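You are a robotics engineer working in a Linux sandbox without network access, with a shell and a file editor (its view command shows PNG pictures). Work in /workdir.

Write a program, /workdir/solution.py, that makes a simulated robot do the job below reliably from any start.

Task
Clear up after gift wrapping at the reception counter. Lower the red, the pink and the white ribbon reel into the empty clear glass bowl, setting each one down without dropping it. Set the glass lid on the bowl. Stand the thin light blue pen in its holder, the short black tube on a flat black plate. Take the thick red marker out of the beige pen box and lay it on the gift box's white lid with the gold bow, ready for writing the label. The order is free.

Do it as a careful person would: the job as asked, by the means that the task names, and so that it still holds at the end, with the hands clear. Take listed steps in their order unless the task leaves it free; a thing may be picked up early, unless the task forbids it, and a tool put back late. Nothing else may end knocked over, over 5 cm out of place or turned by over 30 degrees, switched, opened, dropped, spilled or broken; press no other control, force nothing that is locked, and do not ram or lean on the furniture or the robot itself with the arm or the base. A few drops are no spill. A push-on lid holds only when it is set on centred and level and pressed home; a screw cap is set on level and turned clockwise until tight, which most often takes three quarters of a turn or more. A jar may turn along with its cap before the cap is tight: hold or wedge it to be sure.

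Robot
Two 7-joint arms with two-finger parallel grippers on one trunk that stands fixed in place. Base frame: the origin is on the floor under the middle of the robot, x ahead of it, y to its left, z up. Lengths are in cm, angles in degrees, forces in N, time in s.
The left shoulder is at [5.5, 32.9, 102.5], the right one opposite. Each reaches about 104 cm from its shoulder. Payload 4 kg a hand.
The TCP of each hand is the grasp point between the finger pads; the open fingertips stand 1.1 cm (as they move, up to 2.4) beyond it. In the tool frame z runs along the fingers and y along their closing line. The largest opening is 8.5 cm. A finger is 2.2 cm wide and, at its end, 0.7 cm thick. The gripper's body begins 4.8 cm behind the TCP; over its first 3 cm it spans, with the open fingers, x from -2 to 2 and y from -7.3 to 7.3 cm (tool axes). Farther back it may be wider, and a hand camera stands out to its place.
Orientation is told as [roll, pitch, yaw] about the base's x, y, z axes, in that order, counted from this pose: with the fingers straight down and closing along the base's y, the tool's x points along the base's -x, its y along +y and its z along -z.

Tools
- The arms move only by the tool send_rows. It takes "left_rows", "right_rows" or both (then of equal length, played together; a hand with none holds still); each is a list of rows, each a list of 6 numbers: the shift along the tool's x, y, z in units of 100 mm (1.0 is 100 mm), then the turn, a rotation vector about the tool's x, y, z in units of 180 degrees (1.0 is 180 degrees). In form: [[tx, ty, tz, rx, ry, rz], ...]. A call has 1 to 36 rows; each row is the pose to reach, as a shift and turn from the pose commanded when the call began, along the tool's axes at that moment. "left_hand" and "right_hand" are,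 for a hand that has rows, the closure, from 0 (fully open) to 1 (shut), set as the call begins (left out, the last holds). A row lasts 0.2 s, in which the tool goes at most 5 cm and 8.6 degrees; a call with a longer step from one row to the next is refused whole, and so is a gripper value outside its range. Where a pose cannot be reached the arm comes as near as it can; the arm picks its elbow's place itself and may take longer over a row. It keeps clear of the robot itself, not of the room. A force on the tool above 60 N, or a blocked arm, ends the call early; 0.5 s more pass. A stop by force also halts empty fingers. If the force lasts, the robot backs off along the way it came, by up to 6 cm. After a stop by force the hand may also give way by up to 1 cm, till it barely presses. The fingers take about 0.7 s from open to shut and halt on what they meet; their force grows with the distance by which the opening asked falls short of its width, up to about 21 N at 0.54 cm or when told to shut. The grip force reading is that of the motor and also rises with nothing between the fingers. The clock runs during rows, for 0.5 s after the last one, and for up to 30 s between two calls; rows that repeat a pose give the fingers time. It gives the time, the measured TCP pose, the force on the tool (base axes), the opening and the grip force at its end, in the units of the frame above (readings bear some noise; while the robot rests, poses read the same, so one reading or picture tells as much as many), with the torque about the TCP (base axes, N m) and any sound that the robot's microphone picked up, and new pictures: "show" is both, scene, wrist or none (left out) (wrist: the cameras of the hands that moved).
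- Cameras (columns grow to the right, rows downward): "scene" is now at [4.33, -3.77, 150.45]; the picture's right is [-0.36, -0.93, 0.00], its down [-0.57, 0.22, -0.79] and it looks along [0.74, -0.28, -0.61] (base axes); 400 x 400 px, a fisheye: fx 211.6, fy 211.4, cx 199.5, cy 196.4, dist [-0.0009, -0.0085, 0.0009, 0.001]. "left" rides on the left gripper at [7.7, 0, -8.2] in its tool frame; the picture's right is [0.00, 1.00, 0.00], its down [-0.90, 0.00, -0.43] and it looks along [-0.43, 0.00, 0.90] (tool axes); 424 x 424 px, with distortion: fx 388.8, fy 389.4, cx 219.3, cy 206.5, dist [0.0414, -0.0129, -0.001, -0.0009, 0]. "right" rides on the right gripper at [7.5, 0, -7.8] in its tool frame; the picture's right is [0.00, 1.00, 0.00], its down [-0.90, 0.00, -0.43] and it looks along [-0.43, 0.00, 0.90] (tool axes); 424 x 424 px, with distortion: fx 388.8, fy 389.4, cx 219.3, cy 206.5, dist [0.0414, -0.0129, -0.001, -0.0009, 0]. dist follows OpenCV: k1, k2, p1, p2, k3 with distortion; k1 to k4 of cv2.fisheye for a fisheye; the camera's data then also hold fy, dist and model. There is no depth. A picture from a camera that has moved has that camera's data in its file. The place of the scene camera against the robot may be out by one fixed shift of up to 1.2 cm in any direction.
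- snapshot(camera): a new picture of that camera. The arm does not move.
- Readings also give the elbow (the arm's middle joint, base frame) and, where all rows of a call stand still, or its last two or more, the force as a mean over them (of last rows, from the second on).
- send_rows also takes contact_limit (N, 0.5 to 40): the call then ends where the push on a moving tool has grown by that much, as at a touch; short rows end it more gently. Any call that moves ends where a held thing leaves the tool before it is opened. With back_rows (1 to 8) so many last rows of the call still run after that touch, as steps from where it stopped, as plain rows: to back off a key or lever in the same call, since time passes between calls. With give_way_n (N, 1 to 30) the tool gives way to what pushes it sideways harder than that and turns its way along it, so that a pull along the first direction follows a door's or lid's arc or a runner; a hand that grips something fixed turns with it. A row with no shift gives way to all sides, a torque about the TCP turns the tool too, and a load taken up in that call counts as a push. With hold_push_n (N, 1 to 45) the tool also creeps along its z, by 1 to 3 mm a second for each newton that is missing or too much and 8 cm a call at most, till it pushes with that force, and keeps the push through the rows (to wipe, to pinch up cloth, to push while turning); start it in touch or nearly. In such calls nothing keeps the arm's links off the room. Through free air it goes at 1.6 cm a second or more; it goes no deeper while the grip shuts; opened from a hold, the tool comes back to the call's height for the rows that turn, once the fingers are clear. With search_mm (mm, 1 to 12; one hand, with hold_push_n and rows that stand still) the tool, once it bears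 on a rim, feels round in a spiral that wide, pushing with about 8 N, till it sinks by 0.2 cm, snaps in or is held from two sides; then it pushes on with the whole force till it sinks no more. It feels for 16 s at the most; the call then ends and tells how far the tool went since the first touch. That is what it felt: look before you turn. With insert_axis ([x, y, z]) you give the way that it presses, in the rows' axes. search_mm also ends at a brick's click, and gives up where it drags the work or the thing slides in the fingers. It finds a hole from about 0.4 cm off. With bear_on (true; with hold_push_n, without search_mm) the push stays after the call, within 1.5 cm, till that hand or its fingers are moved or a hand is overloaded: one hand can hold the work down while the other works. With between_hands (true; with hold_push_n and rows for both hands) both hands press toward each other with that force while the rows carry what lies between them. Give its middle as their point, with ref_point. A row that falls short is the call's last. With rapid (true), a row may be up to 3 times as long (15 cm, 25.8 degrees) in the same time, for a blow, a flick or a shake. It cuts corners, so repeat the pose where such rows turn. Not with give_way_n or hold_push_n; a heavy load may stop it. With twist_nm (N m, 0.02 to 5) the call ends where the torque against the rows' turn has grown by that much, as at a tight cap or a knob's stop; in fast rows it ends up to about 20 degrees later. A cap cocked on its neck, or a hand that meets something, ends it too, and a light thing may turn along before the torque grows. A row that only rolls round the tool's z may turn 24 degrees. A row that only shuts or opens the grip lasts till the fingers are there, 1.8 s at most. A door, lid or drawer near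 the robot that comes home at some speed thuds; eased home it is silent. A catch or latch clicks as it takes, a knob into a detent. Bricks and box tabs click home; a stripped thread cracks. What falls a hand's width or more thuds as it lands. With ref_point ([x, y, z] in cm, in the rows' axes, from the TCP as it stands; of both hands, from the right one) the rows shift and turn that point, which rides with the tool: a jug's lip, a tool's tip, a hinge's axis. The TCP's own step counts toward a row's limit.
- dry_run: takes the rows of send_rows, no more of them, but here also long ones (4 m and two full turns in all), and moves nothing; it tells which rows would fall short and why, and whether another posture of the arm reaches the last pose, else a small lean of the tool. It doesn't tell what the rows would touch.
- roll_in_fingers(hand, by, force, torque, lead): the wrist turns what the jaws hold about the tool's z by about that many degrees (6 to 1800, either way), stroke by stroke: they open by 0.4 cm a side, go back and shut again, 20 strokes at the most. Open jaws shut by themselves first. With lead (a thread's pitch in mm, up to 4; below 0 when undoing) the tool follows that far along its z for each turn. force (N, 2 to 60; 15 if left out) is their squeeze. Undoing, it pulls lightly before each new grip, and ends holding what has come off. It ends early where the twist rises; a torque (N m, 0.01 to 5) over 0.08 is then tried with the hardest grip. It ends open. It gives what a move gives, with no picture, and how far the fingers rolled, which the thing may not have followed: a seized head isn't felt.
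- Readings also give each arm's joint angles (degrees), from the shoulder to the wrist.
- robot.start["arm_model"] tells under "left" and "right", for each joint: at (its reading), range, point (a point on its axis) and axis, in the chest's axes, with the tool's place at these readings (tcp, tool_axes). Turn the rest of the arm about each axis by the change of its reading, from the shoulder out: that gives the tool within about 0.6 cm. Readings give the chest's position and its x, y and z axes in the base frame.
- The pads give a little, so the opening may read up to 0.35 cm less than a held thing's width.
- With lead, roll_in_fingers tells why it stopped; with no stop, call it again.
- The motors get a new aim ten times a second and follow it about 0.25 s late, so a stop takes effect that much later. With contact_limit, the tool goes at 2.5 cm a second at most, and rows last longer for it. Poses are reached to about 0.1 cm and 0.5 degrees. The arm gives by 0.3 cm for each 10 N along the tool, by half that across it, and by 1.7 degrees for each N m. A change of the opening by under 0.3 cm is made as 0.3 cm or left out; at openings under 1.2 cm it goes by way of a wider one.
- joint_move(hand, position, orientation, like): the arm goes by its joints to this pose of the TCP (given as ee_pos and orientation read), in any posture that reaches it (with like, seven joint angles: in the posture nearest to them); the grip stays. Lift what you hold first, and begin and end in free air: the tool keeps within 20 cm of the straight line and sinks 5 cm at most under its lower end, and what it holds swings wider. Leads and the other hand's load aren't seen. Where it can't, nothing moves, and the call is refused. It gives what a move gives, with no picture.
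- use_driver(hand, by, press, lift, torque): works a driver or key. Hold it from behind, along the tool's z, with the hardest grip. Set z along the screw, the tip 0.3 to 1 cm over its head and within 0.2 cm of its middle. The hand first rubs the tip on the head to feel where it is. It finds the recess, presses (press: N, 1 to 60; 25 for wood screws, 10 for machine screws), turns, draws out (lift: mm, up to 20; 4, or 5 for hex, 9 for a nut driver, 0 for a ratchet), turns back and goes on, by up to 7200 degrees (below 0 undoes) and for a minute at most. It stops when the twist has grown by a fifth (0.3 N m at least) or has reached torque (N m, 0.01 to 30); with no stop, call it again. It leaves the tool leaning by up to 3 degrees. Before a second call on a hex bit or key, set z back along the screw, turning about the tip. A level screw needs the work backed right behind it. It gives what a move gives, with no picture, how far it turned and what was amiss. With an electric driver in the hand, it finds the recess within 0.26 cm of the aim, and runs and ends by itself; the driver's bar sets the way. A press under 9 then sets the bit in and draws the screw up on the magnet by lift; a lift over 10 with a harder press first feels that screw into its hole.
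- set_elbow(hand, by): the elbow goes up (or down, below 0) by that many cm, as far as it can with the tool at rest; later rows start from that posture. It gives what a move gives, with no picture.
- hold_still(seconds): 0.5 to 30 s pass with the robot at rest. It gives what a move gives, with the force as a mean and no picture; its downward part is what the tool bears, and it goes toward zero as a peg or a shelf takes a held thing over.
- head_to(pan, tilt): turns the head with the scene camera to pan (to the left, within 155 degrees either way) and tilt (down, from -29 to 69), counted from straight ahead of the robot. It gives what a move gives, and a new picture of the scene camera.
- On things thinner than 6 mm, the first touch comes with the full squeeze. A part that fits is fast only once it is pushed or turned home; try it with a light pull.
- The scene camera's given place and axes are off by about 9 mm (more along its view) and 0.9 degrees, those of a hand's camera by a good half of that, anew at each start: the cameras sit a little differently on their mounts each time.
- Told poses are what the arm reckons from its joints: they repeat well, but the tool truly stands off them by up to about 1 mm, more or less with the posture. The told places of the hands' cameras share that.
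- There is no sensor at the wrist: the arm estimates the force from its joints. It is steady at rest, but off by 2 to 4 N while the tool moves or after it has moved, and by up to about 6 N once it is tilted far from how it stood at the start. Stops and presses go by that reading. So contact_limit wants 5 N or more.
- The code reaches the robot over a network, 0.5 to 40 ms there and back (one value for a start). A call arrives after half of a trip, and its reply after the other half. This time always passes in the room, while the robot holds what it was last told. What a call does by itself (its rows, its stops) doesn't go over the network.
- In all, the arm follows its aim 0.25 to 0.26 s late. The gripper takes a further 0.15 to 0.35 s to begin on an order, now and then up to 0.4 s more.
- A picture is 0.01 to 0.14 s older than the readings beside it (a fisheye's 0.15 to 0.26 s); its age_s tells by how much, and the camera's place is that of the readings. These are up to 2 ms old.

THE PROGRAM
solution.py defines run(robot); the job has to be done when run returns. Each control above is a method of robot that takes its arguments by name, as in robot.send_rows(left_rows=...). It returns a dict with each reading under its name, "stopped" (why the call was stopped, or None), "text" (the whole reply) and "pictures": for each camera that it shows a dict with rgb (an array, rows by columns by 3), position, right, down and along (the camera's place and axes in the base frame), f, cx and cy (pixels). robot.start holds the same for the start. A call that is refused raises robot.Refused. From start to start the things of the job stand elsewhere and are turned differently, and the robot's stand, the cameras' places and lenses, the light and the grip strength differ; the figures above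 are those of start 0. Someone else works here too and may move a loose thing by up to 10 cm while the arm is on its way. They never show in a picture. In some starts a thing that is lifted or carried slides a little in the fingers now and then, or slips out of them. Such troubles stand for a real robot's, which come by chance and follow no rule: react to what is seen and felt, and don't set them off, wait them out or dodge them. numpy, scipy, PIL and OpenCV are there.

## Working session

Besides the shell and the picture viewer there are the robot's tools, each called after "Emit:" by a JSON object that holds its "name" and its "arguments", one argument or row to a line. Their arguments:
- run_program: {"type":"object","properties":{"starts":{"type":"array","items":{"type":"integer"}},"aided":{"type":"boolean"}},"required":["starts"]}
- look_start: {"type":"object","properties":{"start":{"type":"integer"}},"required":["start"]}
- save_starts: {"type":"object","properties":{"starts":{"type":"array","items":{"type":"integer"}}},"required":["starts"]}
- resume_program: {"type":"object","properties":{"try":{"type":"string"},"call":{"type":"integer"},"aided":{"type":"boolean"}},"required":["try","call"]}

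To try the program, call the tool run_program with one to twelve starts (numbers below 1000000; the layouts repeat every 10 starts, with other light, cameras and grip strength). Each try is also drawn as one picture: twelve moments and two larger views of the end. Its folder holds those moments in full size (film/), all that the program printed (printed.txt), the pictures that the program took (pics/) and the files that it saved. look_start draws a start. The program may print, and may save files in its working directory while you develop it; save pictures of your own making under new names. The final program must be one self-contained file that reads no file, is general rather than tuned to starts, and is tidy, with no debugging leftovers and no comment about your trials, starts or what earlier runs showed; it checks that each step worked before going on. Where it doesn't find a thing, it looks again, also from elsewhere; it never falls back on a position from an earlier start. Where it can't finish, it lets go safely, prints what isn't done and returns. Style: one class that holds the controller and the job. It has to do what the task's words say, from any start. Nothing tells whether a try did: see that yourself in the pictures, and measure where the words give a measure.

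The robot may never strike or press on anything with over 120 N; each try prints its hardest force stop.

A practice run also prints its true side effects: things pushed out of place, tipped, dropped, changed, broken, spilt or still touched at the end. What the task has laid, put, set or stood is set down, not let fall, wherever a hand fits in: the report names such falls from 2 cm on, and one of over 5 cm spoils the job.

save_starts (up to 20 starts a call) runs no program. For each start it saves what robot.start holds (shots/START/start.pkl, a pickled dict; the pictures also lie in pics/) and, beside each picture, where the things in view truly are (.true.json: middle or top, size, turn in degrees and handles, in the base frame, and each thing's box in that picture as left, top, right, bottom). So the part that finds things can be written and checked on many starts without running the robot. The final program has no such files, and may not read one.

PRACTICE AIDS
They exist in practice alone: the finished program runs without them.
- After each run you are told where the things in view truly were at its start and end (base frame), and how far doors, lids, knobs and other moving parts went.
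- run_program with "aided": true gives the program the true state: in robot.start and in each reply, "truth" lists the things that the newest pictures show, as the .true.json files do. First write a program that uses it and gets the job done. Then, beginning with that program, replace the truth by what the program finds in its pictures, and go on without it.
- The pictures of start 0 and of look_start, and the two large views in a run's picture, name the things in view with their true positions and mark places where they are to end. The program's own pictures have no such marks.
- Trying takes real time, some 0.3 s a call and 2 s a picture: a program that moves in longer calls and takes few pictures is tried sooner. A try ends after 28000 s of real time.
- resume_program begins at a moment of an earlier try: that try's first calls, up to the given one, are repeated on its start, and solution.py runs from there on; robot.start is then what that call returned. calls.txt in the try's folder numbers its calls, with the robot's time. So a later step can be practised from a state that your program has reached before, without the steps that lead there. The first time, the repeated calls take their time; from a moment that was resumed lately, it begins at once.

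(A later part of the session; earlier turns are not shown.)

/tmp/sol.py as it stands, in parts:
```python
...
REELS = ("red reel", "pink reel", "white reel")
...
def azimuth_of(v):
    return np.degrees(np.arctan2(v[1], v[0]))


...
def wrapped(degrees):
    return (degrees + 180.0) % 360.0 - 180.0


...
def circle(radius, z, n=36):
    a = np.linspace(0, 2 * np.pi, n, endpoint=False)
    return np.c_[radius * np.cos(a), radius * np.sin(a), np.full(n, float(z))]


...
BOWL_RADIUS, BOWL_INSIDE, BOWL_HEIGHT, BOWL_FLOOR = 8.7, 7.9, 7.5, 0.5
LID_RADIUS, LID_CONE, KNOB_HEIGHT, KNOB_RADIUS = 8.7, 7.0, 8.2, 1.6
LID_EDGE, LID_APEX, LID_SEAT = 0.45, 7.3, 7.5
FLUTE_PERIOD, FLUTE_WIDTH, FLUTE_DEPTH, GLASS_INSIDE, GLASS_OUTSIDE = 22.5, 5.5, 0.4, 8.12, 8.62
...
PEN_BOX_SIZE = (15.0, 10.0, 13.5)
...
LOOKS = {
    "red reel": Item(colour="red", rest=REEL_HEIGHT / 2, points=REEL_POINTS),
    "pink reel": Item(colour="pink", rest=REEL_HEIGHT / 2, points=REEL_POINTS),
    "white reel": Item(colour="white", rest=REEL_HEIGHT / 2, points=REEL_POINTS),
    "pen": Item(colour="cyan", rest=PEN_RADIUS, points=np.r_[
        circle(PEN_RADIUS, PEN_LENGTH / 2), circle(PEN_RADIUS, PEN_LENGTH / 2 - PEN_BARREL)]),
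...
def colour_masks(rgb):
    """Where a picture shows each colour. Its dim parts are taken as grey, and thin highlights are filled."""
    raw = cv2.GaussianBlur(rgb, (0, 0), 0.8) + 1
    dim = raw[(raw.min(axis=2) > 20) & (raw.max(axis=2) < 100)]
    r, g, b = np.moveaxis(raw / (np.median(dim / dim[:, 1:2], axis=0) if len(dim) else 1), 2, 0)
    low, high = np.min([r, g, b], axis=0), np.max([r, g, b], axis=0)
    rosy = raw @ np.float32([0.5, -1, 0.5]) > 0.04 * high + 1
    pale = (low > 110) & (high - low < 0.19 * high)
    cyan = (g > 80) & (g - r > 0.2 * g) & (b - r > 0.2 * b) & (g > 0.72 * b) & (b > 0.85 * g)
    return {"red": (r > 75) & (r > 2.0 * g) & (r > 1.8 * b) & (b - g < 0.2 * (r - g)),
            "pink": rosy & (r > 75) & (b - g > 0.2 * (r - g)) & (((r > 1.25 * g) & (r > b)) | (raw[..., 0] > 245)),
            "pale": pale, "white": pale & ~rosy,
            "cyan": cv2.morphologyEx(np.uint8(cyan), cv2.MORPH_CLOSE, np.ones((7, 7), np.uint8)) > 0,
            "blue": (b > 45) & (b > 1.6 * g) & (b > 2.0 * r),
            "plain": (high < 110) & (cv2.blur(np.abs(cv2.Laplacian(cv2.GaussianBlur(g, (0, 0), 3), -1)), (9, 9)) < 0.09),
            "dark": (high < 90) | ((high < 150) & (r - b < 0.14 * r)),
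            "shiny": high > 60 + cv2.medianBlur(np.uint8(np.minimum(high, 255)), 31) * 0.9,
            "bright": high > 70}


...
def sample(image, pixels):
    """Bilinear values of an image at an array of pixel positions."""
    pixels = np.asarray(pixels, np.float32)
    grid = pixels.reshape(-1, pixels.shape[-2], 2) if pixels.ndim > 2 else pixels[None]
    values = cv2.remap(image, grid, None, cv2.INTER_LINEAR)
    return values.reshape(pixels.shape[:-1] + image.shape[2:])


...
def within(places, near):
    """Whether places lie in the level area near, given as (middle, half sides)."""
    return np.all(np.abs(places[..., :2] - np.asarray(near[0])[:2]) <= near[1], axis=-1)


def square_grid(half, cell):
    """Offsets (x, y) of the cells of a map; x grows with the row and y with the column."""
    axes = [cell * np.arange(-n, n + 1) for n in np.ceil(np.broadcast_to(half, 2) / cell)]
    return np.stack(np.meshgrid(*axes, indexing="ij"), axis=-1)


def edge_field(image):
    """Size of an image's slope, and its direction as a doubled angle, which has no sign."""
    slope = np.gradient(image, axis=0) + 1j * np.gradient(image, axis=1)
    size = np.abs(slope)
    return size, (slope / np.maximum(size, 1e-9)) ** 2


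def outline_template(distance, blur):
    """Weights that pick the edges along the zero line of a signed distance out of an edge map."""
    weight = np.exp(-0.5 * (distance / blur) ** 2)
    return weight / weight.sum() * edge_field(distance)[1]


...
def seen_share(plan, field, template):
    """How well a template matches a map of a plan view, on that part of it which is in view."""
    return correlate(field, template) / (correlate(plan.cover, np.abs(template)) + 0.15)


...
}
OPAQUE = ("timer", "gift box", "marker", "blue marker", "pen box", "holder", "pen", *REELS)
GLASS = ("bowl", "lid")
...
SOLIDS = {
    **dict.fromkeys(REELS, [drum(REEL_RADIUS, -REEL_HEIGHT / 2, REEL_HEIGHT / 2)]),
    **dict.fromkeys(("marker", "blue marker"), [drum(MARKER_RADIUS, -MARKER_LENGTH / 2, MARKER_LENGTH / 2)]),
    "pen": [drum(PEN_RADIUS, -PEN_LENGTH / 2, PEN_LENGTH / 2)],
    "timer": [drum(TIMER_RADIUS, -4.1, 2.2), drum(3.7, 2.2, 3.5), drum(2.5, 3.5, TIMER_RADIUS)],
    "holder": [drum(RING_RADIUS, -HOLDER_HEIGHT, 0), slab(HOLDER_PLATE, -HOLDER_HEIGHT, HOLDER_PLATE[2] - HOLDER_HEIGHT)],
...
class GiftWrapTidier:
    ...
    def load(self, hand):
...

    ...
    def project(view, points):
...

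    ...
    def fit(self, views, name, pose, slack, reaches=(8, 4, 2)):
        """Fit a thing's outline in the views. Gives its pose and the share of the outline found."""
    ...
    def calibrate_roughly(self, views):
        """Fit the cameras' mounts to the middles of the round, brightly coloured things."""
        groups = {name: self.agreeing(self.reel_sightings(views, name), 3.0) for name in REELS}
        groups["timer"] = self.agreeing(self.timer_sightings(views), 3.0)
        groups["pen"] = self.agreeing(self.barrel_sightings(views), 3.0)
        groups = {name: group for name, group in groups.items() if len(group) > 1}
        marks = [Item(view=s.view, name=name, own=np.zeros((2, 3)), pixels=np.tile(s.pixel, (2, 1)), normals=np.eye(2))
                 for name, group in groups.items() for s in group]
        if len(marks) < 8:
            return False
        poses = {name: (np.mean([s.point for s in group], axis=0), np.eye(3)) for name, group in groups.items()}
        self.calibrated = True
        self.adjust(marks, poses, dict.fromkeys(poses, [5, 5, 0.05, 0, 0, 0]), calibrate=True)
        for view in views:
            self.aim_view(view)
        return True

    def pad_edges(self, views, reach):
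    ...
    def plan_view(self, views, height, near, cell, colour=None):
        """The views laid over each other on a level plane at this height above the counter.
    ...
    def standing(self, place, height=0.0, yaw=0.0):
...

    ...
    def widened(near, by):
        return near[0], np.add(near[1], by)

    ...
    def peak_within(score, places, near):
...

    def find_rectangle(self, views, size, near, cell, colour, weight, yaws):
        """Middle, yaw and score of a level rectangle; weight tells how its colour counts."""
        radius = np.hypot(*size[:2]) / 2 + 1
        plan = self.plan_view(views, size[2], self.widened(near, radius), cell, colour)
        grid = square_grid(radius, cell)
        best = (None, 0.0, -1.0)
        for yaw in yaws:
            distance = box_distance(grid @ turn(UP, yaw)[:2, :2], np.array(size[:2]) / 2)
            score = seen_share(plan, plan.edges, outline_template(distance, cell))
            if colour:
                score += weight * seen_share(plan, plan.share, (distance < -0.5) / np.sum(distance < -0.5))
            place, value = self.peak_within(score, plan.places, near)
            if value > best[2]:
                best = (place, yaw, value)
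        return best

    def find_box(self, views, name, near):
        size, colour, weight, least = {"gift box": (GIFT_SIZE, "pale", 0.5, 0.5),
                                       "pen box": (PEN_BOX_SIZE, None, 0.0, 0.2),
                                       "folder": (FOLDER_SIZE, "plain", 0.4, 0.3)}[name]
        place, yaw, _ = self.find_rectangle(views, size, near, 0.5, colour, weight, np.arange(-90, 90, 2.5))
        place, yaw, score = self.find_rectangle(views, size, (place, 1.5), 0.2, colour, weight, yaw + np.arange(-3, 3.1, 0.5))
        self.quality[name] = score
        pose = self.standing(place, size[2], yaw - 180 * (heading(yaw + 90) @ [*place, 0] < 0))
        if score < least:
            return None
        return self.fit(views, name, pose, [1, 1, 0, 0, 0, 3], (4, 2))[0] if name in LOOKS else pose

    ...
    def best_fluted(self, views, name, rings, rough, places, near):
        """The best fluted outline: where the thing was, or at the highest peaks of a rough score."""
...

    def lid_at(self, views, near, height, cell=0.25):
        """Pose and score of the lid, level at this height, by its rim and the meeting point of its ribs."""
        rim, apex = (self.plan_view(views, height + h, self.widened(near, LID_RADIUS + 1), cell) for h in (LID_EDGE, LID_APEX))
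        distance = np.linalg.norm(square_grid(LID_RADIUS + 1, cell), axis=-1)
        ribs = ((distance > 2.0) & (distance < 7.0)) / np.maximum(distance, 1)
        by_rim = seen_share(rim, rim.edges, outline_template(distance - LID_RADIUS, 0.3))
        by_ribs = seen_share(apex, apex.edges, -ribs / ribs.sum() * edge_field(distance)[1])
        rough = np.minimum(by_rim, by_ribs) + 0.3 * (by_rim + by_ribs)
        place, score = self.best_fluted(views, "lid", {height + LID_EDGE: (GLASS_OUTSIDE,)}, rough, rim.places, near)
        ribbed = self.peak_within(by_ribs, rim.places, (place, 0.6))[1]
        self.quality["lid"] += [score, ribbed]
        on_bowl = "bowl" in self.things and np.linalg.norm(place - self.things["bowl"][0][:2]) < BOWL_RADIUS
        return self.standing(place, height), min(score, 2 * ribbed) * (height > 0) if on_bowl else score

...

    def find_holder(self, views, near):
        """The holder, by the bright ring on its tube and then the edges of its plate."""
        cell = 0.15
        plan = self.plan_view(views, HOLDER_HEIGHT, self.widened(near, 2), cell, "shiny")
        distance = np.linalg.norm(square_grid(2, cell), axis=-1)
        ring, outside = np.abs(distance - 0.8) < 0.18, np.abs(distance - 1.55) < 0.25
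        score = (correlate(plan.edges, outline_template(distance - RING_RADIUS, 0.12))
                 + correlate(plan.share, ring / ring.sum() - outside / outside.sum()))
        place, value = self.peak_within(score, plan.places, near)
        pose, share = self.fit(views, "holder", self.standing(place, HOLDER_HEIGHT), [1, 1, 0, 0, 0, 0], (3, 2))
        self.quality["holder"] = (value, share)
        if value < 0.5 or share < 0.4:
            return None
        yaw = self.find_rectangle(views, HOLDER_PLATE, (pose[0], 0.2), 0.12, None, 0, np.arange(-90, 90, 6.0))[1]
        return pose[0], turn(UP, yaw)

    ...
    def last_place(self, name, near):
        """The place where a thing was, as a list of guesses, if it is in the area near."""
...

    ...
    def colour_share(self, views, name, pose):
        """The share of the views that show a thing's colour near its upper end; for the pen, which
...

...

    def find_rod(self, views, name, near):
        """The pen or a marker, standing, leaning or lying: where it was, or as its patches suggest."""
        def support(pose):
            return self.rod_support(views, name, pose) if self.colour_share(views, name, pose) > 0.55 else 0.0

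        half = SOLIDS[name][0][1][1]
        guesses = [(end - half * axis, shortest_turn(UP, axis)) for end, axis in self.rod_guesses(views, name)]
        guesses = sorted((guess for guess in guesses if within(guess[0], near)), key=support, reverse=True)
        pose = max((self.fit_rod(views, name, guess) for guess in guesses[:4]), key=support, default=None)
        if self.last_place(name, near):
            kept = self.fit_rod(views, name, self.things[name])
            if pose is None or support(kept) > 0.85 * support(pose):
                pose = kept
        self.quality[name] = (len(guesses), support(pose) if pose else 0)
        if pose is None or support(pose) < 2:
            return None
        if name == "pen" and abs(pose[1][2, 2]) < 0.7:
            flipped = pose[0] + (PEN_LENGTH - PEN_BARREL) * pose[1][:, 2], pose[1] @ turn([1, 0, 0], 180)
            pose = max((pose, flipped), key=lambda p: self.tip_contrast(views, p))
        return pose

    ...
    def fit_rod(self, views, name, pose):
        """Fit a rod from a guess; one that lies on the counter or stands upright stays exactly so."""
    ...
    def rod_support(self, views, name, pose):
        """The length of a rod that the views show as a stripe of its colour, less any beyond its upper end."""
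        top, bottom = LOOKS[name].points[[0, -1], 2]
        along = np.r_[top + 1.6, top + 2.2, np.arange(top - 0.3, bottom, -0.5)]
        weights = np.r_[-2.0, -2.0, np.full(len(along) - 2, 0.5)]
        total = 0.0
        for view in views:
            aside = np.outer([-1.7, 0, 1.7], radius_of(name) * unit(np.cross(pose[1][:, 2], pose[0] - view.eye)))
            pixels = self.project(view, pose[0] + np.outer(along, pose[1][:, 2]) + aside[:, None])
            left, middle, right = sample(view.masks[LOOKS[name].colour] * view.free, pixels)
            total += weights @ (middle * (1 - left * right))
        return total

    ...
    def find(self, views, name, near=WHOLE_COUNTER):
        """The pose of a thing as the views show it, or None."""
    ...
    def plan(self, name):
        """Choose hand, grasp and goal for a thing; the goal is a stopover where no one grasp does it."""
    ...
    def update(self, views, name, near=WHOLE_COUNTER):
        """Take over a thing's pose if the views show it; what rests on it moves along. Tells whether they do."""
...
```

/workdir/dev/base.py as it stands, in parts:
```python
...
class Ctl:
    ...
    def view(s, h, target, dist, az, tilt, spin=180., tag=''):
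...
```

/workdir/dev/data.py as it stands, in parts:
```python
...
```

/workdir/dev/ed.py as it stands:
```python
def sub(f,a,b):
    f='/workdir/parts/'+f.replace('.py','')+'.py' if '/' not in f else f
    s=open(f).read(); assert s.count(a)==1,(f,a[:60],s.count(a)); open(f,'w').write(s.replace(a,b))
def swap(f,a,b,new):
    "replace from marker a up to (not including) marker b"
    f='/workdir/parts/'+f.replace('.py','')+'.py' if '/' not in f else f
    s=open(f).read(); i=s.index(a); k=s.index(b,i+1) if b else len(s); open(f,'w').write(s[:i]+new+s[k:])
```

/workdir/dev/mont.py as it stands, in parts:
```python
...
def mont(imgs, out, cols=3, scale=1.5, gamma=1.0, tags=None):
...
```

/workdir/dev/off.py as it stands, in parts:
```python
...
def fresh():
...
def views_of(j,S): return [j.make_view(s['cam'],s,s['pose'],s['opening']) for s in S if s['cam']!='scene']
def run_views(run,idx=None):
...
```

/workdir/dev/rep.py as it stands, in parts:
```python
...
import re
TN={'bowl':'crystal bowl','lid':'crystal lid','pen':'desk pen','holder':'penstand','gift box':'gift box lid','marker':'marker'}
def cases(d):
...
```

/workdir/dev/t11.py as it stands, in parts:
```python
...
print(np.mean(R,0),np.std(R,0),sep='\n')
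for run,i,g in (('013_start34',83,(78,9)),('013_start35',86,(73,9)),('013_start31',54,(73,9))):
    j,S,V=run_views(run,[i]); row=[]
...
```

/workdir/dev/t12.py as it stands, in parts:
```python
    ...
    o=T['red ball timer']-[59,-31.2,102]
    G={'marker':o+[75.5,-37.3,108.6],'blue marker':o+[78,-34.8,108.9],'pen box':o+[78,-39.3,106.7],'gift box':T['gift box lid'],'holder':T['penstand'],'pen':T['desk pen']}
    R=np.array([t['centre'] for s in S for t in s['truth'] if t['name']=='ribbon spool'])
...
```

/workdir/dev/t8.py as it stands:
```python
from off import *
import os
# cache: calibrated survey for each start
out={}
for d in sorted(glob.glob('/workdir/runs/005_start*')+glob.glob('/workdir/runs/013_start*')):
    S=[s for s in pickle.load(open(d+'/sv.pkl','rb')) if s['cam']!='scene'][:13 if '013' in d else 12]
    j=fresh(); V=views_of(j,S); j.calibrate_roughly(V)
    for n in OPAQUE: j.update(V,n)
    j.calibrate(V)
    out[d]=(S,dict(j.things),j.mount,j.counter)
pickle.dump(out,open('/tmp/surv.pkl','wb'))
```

```bash
cd /workdir/dev; python3 - <<'EOF'
from ed import *
sub('a_head','''            "plain": (high''','''            "beige": (g > 50) & (b < 0.95 * g) & (r < 1.15 * g),
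            "plain": (high''')
sub('d_find','(PEN_BOX_SIZE, None, 0.0, 0.2)','(PEN_BOX_SIZE, "beige", 0.6, 0.4)')
sub('d_find','''        half = SOLIDS[name][0][1][1]
        guesses = [(end''','''        for view in views:
            view.stripes = self.unexplained(view, name)
        half = SOLIDS[name][0][1][1]
        guesses = [(end''')
sub('d_find','sample(view.masks[LOOKS[name].colour] * view.free, pixels)','sample(view.stripes, pixels)')
sub('d_find','''    def find_rod(''','''    def unexplained(self, view, name):
        """Where a view shows a thing's colour, apart from on the other known things of that colour."""
        mask = view.masks[LOOKS[name].colour] * view.free
        for each, (place, axes) in self.things.items():
            if each != name and each in LOOKS and LOOKS[each].colour == LOOKS[name].colour:
                pixels = self.project(view, place + 1.1 * LOOKS[each].points @ axes.T)
                cv2.fillConvexPoly(mask, cv2.convexHull(pixels.astype(np.int32)), 0)
        return mask

    def find_rod(''')
sub('a_head','OPAQUE = ("timer", "gift box", "marker", "blue marker", "pen box", "holder", "pen", *REELS)','OPAQUE = ("timer", *REELS, "gift box", "marker", "blue marker", "pen box", "holder", "pen")')
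EOF
python3 t8.py; python3 t12.py; cat > t15.py <<'EOF'
from off import *
out=pickle.load(open('/tmp/surv.pkl','rb'))
for d,(S,th,mount,counter) in out.items():
    j=fresh(); j.calibrated=True; j.mount=mount; j.counter=counter; j.things=dict(th); V=views_of(j,S)
    T={t['name']:np.array(t.get('centre',t.get('top'))) for s in S for t in s['truth']}
    g=T['red ball timer']-[59,-31.2,102]+[78,-39.3,106.7]
    a=j.find_rectangle(V,PEN_BOX_SIZE,(g,6),0.5,'beige',0.6,np.arange(60,120,2.5))
    b=j.find_rectangle(V,PEN_BOX_SIZE,(g,6),0.5,'beige',0.6,np.arange(-60,60,2.5))
    print(d[-2:],'%.2f %.2f'%(a[2],b[2]),end=' | ')
EOF
python3 t15.py
```

```text
15 [] [0.18 0.16 0.17 0.22 0.13 0.13] [0.06 0.14 0.05]
17 [] [0.2  0.03 4.44 0.06 0.06 0.09] [0.08 0.03 0.16]
20 [] [0.16 0.17 5.14 0.13 0.1  0.14] [0.05 0.05 0.16]
21 [] [0.1  0.1  0.09 0.12 0.08 0.12] [0.05 0.05 0.12]
22 [] [0.12 0.15 0.11 0.07 0.1  0.11] [0.07 0.08 0.09]
23 [] [0.14 0.2  0.22 0.14 0.14 0.07] [0.1  0.11 0.06]
24 [] [0.06 0.05 0.02 0.11 0.03 0.09] [0.03 0.06 0.13]
25 [] [0.11 0.03 3.52 0.09 0.03 0.02] [0.05 0.03 0.13]
26 [] [0.1  0.07 0.09 0.08 0.06 0.1 ] [0.05 0.06 0.04]
27 [] [0.41 0.19 4.95 0.11 0.16 0.09] [0.1  0.11 0.16]
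28 [] [0.3  0.37 3.41 0.12 0.17 0.24] [0.14 0.15 0.31]
29 [] [0.41 0.46 3.5  0.3  0.27 0.14] [0.05 0.14 0.32]
31 [] [0.12 0.27 4.65 0.03 0.02 0.11] [0.07 0.02 0.17]
34 [] [0.13 0.1  5.9  0.06 0.17 0.08] [0.07 0.08 0.11]
35 [] [0.01 0.02 4.71 0.08 0.07 0.11] [0.04 0.06 0.04]
38 [] [0.16 0.16 5.31 0.13 0.12 0.15] [0.07 0.08 0.22]
15 0.49 0.47 | 17 0.51 0.49 | 20 0.50 0.47 | 21 0.46 0.47 | 22 0.55 0.54 | 23 0.56 0.56 | 24 0.56 0.55 | 25 0.47 0.48 | 26 0.47 0.48 | 27 0.53 0.48 | 28 0.54 0.55 | 29 0.48 0.49 | 31 0.51 0.49 | 34 0.50 0.49 | 35 0.51 0.48 | 38 0.50 0.49 | 
```

```bash
cd /workdir/dev; cat > t15.py <<'EOF'
from off import *
out=pickle.load(open('/tmp/surv.pkl','rb')); ims=[]
for d in ('005_start21','013_start34'):
    S,th,mount,counter=out['/workdir/runs/'+d]
    j=fresh(); j.calibrated=True; j.mount=mount; j.counter=counter; j.things=dict(th); V=views_of(j,S)
    T={t['name']:np.array(t.get('centre',t.get('top'))) for s in S for t in s['truth']}
    g=T['red ball timer']-[59,-31.2,102]+[78,-39.3,106.7]
    for h,key in ((13.5,'edges'),(13.5,'share'),(7,'share'),(1,'share'),(0,'edges')):
        p=j.plan_view(V,h,(g,15),0.2,'beige'); im=np.uint8(np.clip(np.abs(getattr(p,key))*300,0,255))[::-1,::-1]
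        im=cv2.cvtColor(np.ascontiguousarray(im),cv2.COLOR_GRAY2RGB)
        for a,b in product((75-37,75+37),(75-25,75+25)): cv2.circle(im,(a,b),1,(255,0,0),-1)
        ims.append(im)
mont(ims,'/workdir/pics/m.png',5,0.6)
EOF
python3 t15.py
```

```text
(no output)
```

View /workdir/pics/m.png

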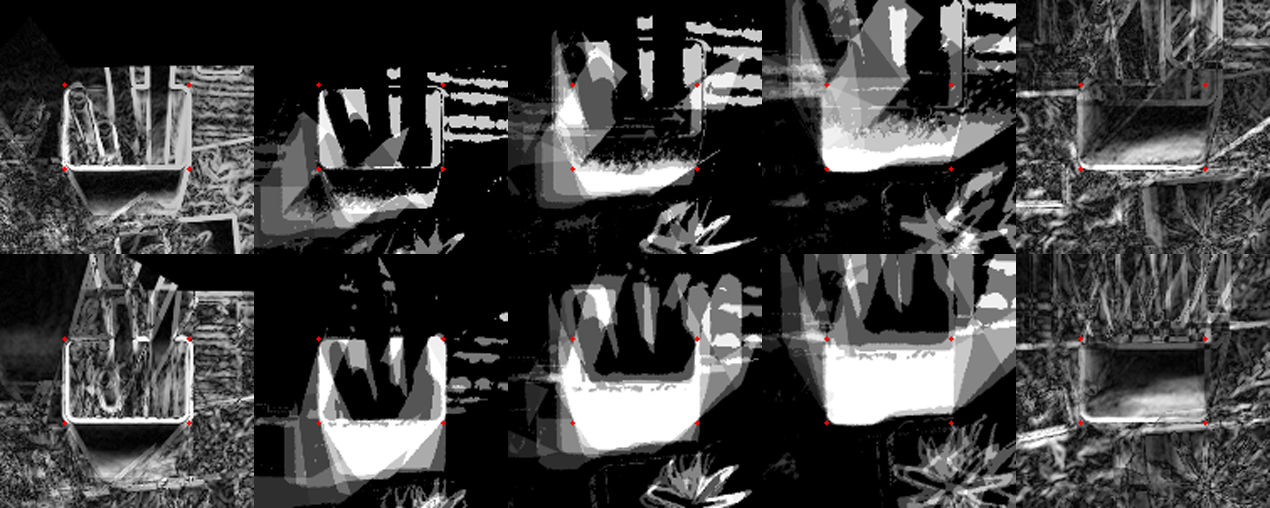

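```bash
cd /workdir/dev; python3 - <<'EOF'
from ed import *
sub('a_head','''            "beige": (g > 50) & (b < 0.95 * g) & (r < 1.15 * g),
''','')
sub('d_find','(PEN_BOX_SIZE, "beige", 0.6, 0.4)','(PEN_BOX_SIZE, None, 0.0, 0.3)')
sub('d_find','''        grid = square_grid(radius, cell)
        best = (None''','''        if not colour:
            plan.edges += self.plan_view(views, 0.0, self.widened(near, radius), cell).edges
        grid = square_grid(radius, cell)
        best = (None''')
sub('d_find','"""Middle, yaw and score of a level rectangle; weight tells how its colour counts."""','"""Middle, yaw and score of a box\'s top, by its edges and its colour or else its foot."""')
EOF
cat > t15.py <<'EOF'
from off import *
out=pickle.load(open('/tmp/surv.pkl','rb'))
for d,(S,th,mount,counter) in out.items():
    j=fresh(); j.calibrated=True; j.mount=mount; j.counter=counter; j.things=dict(th); V=views_of(j,S)
    T={t['name']:np.array(t.get('centre',t.get('top'))) for s in S for t in s['truth']}
    g=T['red ball timer']-[59,-31.2,102]+[78,-39.3,106.7]
    a=j.find_rectangle(V,PEN_BOX_SIZE,(g,6),0.5,None,0.6,np.arange(60,120,2.5))
    b=j.find_rectangle(V,PEN_BOX_SIZE,(g,6),0.5,None,0.6,np.arange(-60,60,2.5))
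    p=j.find(V,'pen box'); q=j.quality['pen box']; h=j.find(V,'holder'); yaw=[t['yaw'] for s in S for t in s['truth'] if t['name']=='penstand'][0]
    print(d[-2:],'%.2f %.2f'%(a[2],b[2]),(p[0]-g)[:2],'%.2f'%q,'holder yaw err %.0f'%(wrapped(2*(azimuth_of(h[1][:,0])-yaw))/2))
EOF
python3 t15.py
```

```text
15 0.58 0.54 [-0.09 -0.13] 0.75 holder yaw err 0
17 0.51 0.56 [2.59 2.4 ] 0.65 holder yaw err -3
20 0.58 0.53 [-0.05  0.08] 0.76 holder yaw err 2
21 0.57 0.59 [2.59 2.48] 0.76 holder yaw err 0
22 0.80 0.65 [0.09 0.09] 0.94 holder yaw err 1
23 0.77 0.69 [ 0.25 -0.01] 0.92 holder yaw err 0
24 0.80 0.63 [ 0.05 -0.03] 0.92 holder yaw err 0
25 0.58 0.56 [0.04 0.  ] 0.75 holder yaw err 0
26 0.56 0.53 [ 0.04 -0.08] 0.73 holder yaw err -3
27 0.50 0.54 [2.6  2.23] 0.66 holder yaw err -3
28 0.83 0.69 [ 0.02 -0.04] 0.95 holder yaw err -2
29 0.59 0.56 [-0.3  -0.18] 0.75 holder yaw err 0
31 0.50 0.35 [ 0.1  -0.04] 0.63 holder yaw err 0
34 0.59 0.37 [ 0.21 -0.12] 0.71 holder yaw err 0
35 0.52 0.36 [-0.03 -0.03] 0.68 holder yaw err 0
38 0.61 0.36 [0.09 0.1 ] 0.68 holder yaw err -2
```

```bash
cd /workdir/dev; python3 - <<'EOF'
from ed import *
# ---- lid finder
swap('d_find','    def lid_at(','    def find_holder(','''    def lid_top(self, views, near, height, cell):
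        """A map of how well the ribs and the knob of a level lid at this height show, and its places."""
        apex, knob = (self.plan_view(views, height + h, self.widened(near, LID_RADIUS + 1), cell)
                      for h in (LID_APEX, KNOB_HEIGHT + 0.3))
        distance = np.linalg.norm(square_grid(LID_RADIUS + 1, cell), axis=-1)
        ribs = ((distance > 2.0) & (distance < 7.0)) / np.maximum(distance, 1)
        return (seen_share(apex, apex.edges, -ribs / ribs.sum() * edge_field(distance)[1])
                + seen_share(knob, knob.edges, outline_template(distance - KNOB_RADIUS, max(cell, 0.1)))), apex.places

    def find_lid(self, views, near, cell=0.25):
        """The lid: on the bowl by its knob and ribs, on the counter also by its fluted rim."""
        bowl = self.things["bowl"][0] if "bowl" in self.things else np.zeros(3)
        rim = self.plan_view(views, LID_EDGE, self.widened(near, LID_RADIUS + 1), cell)
        distance = np.linalg.norm(square_grid(LID_RADIUS + 1, cell), axis=-1)
        by_rim = seen_share(rim, rim.edges, outline_template(distance - LID_RADIUS, 0.3))
        by_top = self.lid_top(views, near, 0.0, cell)[0]
        rough = np.where(within(rim.places, (bowl, BOWL_RADIUS)), -1, np.minimum(by_rim, by_top) + 0.3 * (by_rim + by_top))
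        place, score = self.best_fluted(views, "lid", {LID_EDGE: (GLASS_OUTSIDE,)}, rough, rim.places, near)
        self.quality["lid"] = [score]
        if score > 0.21 and np.linalg.norm(place - bowl[:2]) > BOWL_RADIUS:
            return self.standing(place)
        if not within(bowl, self.widened(near, 3.0)):
            return None
        place, score = self.peak_within(*self.lid_top(views, (bowl, 3.0), LID_SEAT, 0.08), (bowl, 3.0))
        self.quality["lid"] += [score]
        return self.standing(place, LID_SEAT) if score > 0.2 else None

''')
sub('d_find','''    def find_box(self, views, name, near):
''','''    def find_box(self, views, name, near):
        """A box or the folder; the gift box is first tried where it was."""
        if name == "gift box" and self.last_place(name, near):
            pose, share = self.fit(views, name, self.things[name], [0.5, 0.5, 0, 0, 0, 1.5], (6, 4, 2))
            self.quality[name] = -share
            if share > 0.55:
                return pose
''')
EOF
cat > t13.py <<'EOF'
from off import *
out=pickle.load(open('/tmp/surv.pkl','rb'))
for d,(S,th,mount,counter) in list(out.items())[::3]:
    j=fresh(); j.calibrated=True; j.mount=mount; j.counter=counter; j.things=dict(th); V=views_of(j,S)
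    T={t['name']:np.array(t.get('centre',t.get('top'))) for s in S for t in s['truth']}
    j.update(V,'bowl'); p=j.find(V,'lid'); q=j.quality['lid']; g=T['crystal lid']
    w=[]
    for dd in ((0,30),(-15,0),(-12,-25),(-10,-55),(0,-21)):
        j.find(V,'lid',(g[:2]+dd,6)); w+=j.quality['lid']
    print(d[-2:],(p[0]-g)[:2],np.array(q),'wrong',np.array(w))
for run,sets,c in (('013_start31',[[65,66],[52,53],[57,58],range(67,80)],(71,-11)),('013_start35',[[89,90],[84,85],[75,76],[32,33]],(66.8,-11.5)),('013_start34',[[86,87],[81,82]],(75.3,-11))):
    j,S,V=run_views(run,[i for s in sets for i in s])
    for s in sets:
        j.things=dict(S[s[-1]]['things'])
        T={t['name']:np.array(t.get('centre',t.get('top'))) for i in s for t in S[i]['truth']}
        p=j.find([V[i] for i in s],'lid',(j.things['bowl'][0],8))
        print(run[-2:],list(s)[:2],T.get('crystal lid'),None if p is None else p[0],np.array(j.quality['lid']))
EOF
python3 t13.py; python3 rep.py '013*' 'gift|lid|marker' all
```

```text
15 [-0.03 -0.07] [0.34] wrong [0.11 0.07 0.03 0.08 0.15 0.1  0.08]
21 [-0.16  0.01] [0.33] wrong [0.11 0.08 0.09 0.13 0.05 0.15]
24 [-0.02 -0.07] [0.38] wrong [0.12 0.11 0.07 0.18 0.1  0.15]
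27 [0.1 0. ] [0.32] wrong [0.12 0.08 0.07 0.11 0.16 0.06 0.11]
31 [-0.08 -0.2 ] [0.33] wrong [0.11 0.09 0.07 0.17 0.06 0.12]
38 [-0.16 -0.05] [0.35] wrong [0.12 0.09 0.05 0.09 0.18 0.07 0.09]
31 [65, 66] [ 70.9 -11.1 112.5] [ 70.85 -11.06 107.63] [0.25 0.29]
31 [52, 53] [ 73.   9. 105.] None [0.16 0.17]
31 [57, 58] [ 70.8 -11.1 115.9] None [0.18 0.19]
31 [67, 68] [ 70.9 -11.1 112.5] [ 70.92 -11.04 107.63] [0.18 0.34]
35 [89, 90] [ 66.7 -11.6 112.5] [ 66.43 -11.66 107.62] [0.22 0.28]
35 [84, 85] [ 73.   9. 105.] None [0.05 0.18]
35 [75, 76] [ 73.   9. 105.] [ 67.64  -9.66 107.62] [0.04 0.25]
35 [32, 33] [ 73.   9. 105.] None [0.07 0.16]
34 [86, 87] [ 75.3 -12.1 112.5] [ 75.34 -12.12 107.48] [0.29 0.34]
34 [81, 82] [ 78.   9. 105.] None [0.18 0.16]
31 27 marker 1  [-0.01 -0.02] [1.   6.36] prior [0.12 0.  ] 0.0s
31 28 gift box 1  [0.01 0.05] [-0.74] prior [-0.01  0.03] 0.0s
31 30 gift box 2  [ 0.02 -0.18] [-0.69] prior [-0.01  0.03] 0.0s
31 31 gift box 1  [-0.12  0.13] [0.74] prior [-0.   -0.07] 0.4s
31 33 marker 2  [ 0.08 -0.07] [ 8.   32.31] prior [ 0.1  -0.17] 0.2s
31 54 lid 1  [-0.09  0.07] [0.39] prior [ 0.14 -0.25] 0.7s
31 66 lid 2 was None [-0.05  0.04] [0.25 0.29] prior [0.05 0.08] 0.9s
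31 83 marker 2  None [8. 0.] prior [ 0.06 -0.08] 0.2s
31 83 gift box 2  [-0.    0.03] [-0.85] prior [-0.05  0.05] 0.0s
31 98 marker 2  [ 0.12 -0.04] [ 8.   29.67] prior [ 0.1  -0.07] 0.2s
31 98 gift box 2  [-0.05  0.04] [-0.75] prior [-0.    0.03] 0.0s
/workdir/runs/013_start31 0 fine
34 54 marker 1  [-0.02 -0.01] [1.  5.5] prior [ 0.01 -0.09] 0.0s
34 55 gift box 1  [-0.01  0.02] [-0.62] prior [ 0.02 -0.08] 0.0s
34 57 marker 2  [ 0.04 -0.07] [ 7. 33.] prior [ 0.22 -0.08] 0.2s
34 83 lid 1  [0.16 0.01] [0.33] prior [ 0.25 -0.05] 0.7s
34 87 lid 2  [ 0.04 -0.02] [0.29 0.34] prior [0.46 0.02] 0.9s
34 91 marker 2  [ 0.04 -0.1 ] [ 8. 33.] prior [ 0.1  -0.11] 0.2s
34 91 gift box 2  [-0.02 -0.11] [-0.86] prior [ 0.06 -0.05] 0.0s
/workdir/runs/013_start34 0 fine
35 64 marker 1  [-0.09  0.02] [1.  5.5] prior [ 0.07 -0.04] 0.0s
35 65 gift box 1  [-0.14  0.03] [-0.69] prior [-0.1  -0.07] 0.0s
35 67 marker 2  [-0.01 -0.02] [ 8. 33.] prior [ 0.   -0.07] 0.2s
35 80 marker 2  [-0.01 -0.01] [ 8. 33.] prior [-0.   -0.02] 0.2s
35 80 gift box 2  [-0.05 -0.04] [-0.8] prior [0.14 0.38] 0.0s
35 86 lid 1  [-0.1   0.01] [0.4] prior [ 0.15 -0.06] 0.8s
35 90 lid 2  [-0.27 -0.06] [0.22 0.28] prior [0.23 0.03] 0.9s
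35 94 marker 2  [-0.02 -0.06] [ 8. 33.] prior [-0.01 -0.01] 0.2s
35 94 gift box 2  [-0.07 -0.04] [-0.85] prior [-0.05 -0.02] 0.0s
/workdir/runs/013_start35 0 fine
38 37 marker 1  [0.02 0.13] [1. 6.] prior [0.11 0.13] 0.0s
38 38 gift box 1  [-0.09  0.05] [-0.84] prior [-0.04  0.13] 0.0s
38 40 marker 2  [0.09 0.13] [ 8. 33.] prior [0.26 0.13] 0.2s
38 152 lid 1  [-0.11  0.13] [0.37] prior [ 0.02 -0.11] 0.8s
38 156 lid 2  [-0.12  0.12] [0.25 0.27] prior [0.17 0.03] 0.9s
38 160 marker 2  [0.17 0.07] [ 7. 33.] prior [0.06 0.1 ] 0.2s
38 160 gift box 2  [-0.03  0.09] [-0.86] prior [-0.05  0.14] 0.0s
38 362 marker 2  [0.1  0.13] [10. 33.] prior [0.06 0.07] 0.2s
38 362 gift box 2  [-0.05  0.16] [-0.94] prior [-0.05  0.13] 0.0s
38 564 marker 2  [0.09 0.1 ] [ 8. 33.] prior [0.06 0.08] 0.2s
38 564 gift box 2  [-0.07  0.12] [-0.94] prior [-0.05  0.12] 0.0s
/workdir/runs/013_start38 0 fine
```

```bash
cd /workdir/dev; python3 - <<'EOF'
from ed import *
sub('d_find','self.lid_top(views, (bowl, 3.0), LID_SEAT, 0.08), (bowl, 3.0))','self.lid_top(views, (bowl, 1.5), LID_SEAT, 0.08), (bowl, 1.5))')
sub('d_find','LID_SEAT) if score > 0.2 else','LID_SEAT) if score > 0.22 else')
EOF
python3 t13.py | tail -10; cat > t16.py <<'EOF'
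from off import *
j,S,V=run_views('013_start31',[82,83]); j.things=dict(S[83]['things']); vs=[V[82],V[83]]
p=j.things['marker']; j.find(vs,'marker',(p[0],13)); k=j.fit_rod(vs,'marker',p)
for q in (p,k): print(q[0],q[1][:,2],j.rod_support(vs,'marker',q),j.colour_share(vs,'marker',q))
mont([np.uint8(v.rgb) for v in vs]+[np.uint8(v.stripes*255) for v in vs],'/workdir/pics/m.png',4,0.7)
EOF
python3 t16.py
```

```text
31 [65, 66] [ 70.9 -11.1 112.5] [ 70.85 -11.06 107.63] [0.25 0.29]
31 [52, 53] [ 73.   9. 105.] None [0.16 0.15]
31 [57, 58] [ 70.8 -11.1 115.9] None [0.18 0.12]
31 [67, 68] [ 70.9 -11.1 112.5] [ 70.92 -11.04 107.63] [0.18 0.34]
35 [89, 90] [ 66.7 -11.6 112.5] [ 66.43 -11.66 107.62] [0.22 0.28]
35 [84, 85] [ 73.   9. 105.] None [0.05 0.14]
35 [75, 76] [ 73.   9. 105.] None [0.04 0.21]
35 [32, 33] [ 73.   9. 105.] None [0.07 0.16]
34 [86, 87] [ 75.3 -12.1 112.5] [ 75.34 -12.12 107.48] [0.29 0.34]
34 [81, 82] [ 78.   9. 105.] None [0.18 0.12]
[ 63.46 -46.38 108.82] [-0.71  0.71  0.01] 30.07470703125 0.5292969
[ 63.5  -46.37 108.87] [-0.71  0.71 -0.  ] 29.39453125 0.5
```

View /workdir/pics/m.png

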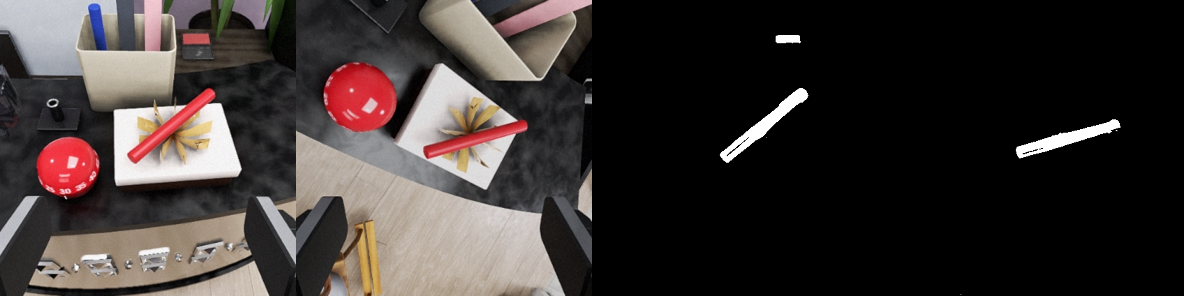

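```bash
cd /workdir; ls start0/pics shots/0/pics; python3 - <<'EOF'
import json
d=json.load(open('shots/0/pics/000_scene.true.json'))
print({k:v for k,v in d.items() if k!='things'})
for t in d['things']:
    if any(w in t['name'] for w in ('gift','marker','bow','crystal','spool')): print(t)
EOF
python3 -c "
import cv2
im=cv2.imread('/workdir/start0/pics/000_scene.png'); print(im.shape)
cv2.imwrite('/workdir/pics/m.png',cv2.resize(im,None,fx=2.2,fy=2.2,interpolation=cv2.INTER_CUBIC) if im.shape[0]<600 else im)"
```

```text
shots/0/pics:
000_left.json
000_left.png
000_left.true.json
000_right.json
000_right.png
000_right.true.json
000_scene.json
000_scene.png
000_scene.true.json

start0/pics:
000_left.json
000_left.png
000_right.json
000_right.png
000_scene.json
000_scene.png
{'time_s': 0.0}
{'name': 'ribbon spool', 'centre': [54.5, -13.0, 101.3], 'size': [3.6, 3.6, 2.6], 'yaw': -90.0, 'tilt': 0, 'foot_top_z': [100.0, 102.6], 'box': [163, 218, 175, 231]}
{'name': 'crystal bowl', 'centre': [67.0, -11.6, 103.8], 'size': [17.6, 17.2, 7.5], 'yaw': -90.0, 'tilt': 0, 'foot_top_z': [100.0, 107.5], 'box': [131, 176, 181, 220]}
{'name': 'ribbon spool', 'centre': [56.0, -22.0, 101.3], 'size': [3.6, 3.6, 2.6], 'yaw': -90.0, 'tilt': 0, 'foot_top_z': [100.0, 102.6], 'box': [189, 208, 200, 221]}
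{'name': 'ribbon spool', 'centre': [70.9, 23.8, 101.3], 'size': [3.6, 3.6, 2.6], 'yaw': 5.0, 'tilt': 0, 'foot_top_z': [100.0, 102.6], 'box': [63, 211, 73, 224]}
{'name': 'crystal lid', 'centre': [73.0, 9.0, 105.0], 'size': [17.6, 17.6, 10.0], 'yaw': -90.0, 'tilt': 0, 'foot_top_z': [100.0, 110.0], 'handles': [[73.0, 9.0, 108.2]], 'box': [82, 186, 126, 222]}
{'name': 'gift box lid', 'centre': [63.5, -46.4, 105.7], 'size': [17.8, 12.8, 4.6], 'yaw': -85.0, 'tilt': 0, 'foot_top_z': [103.4, 108.0], 'box': [221, 167, 272, 199]}
(400, 400, 3)
```

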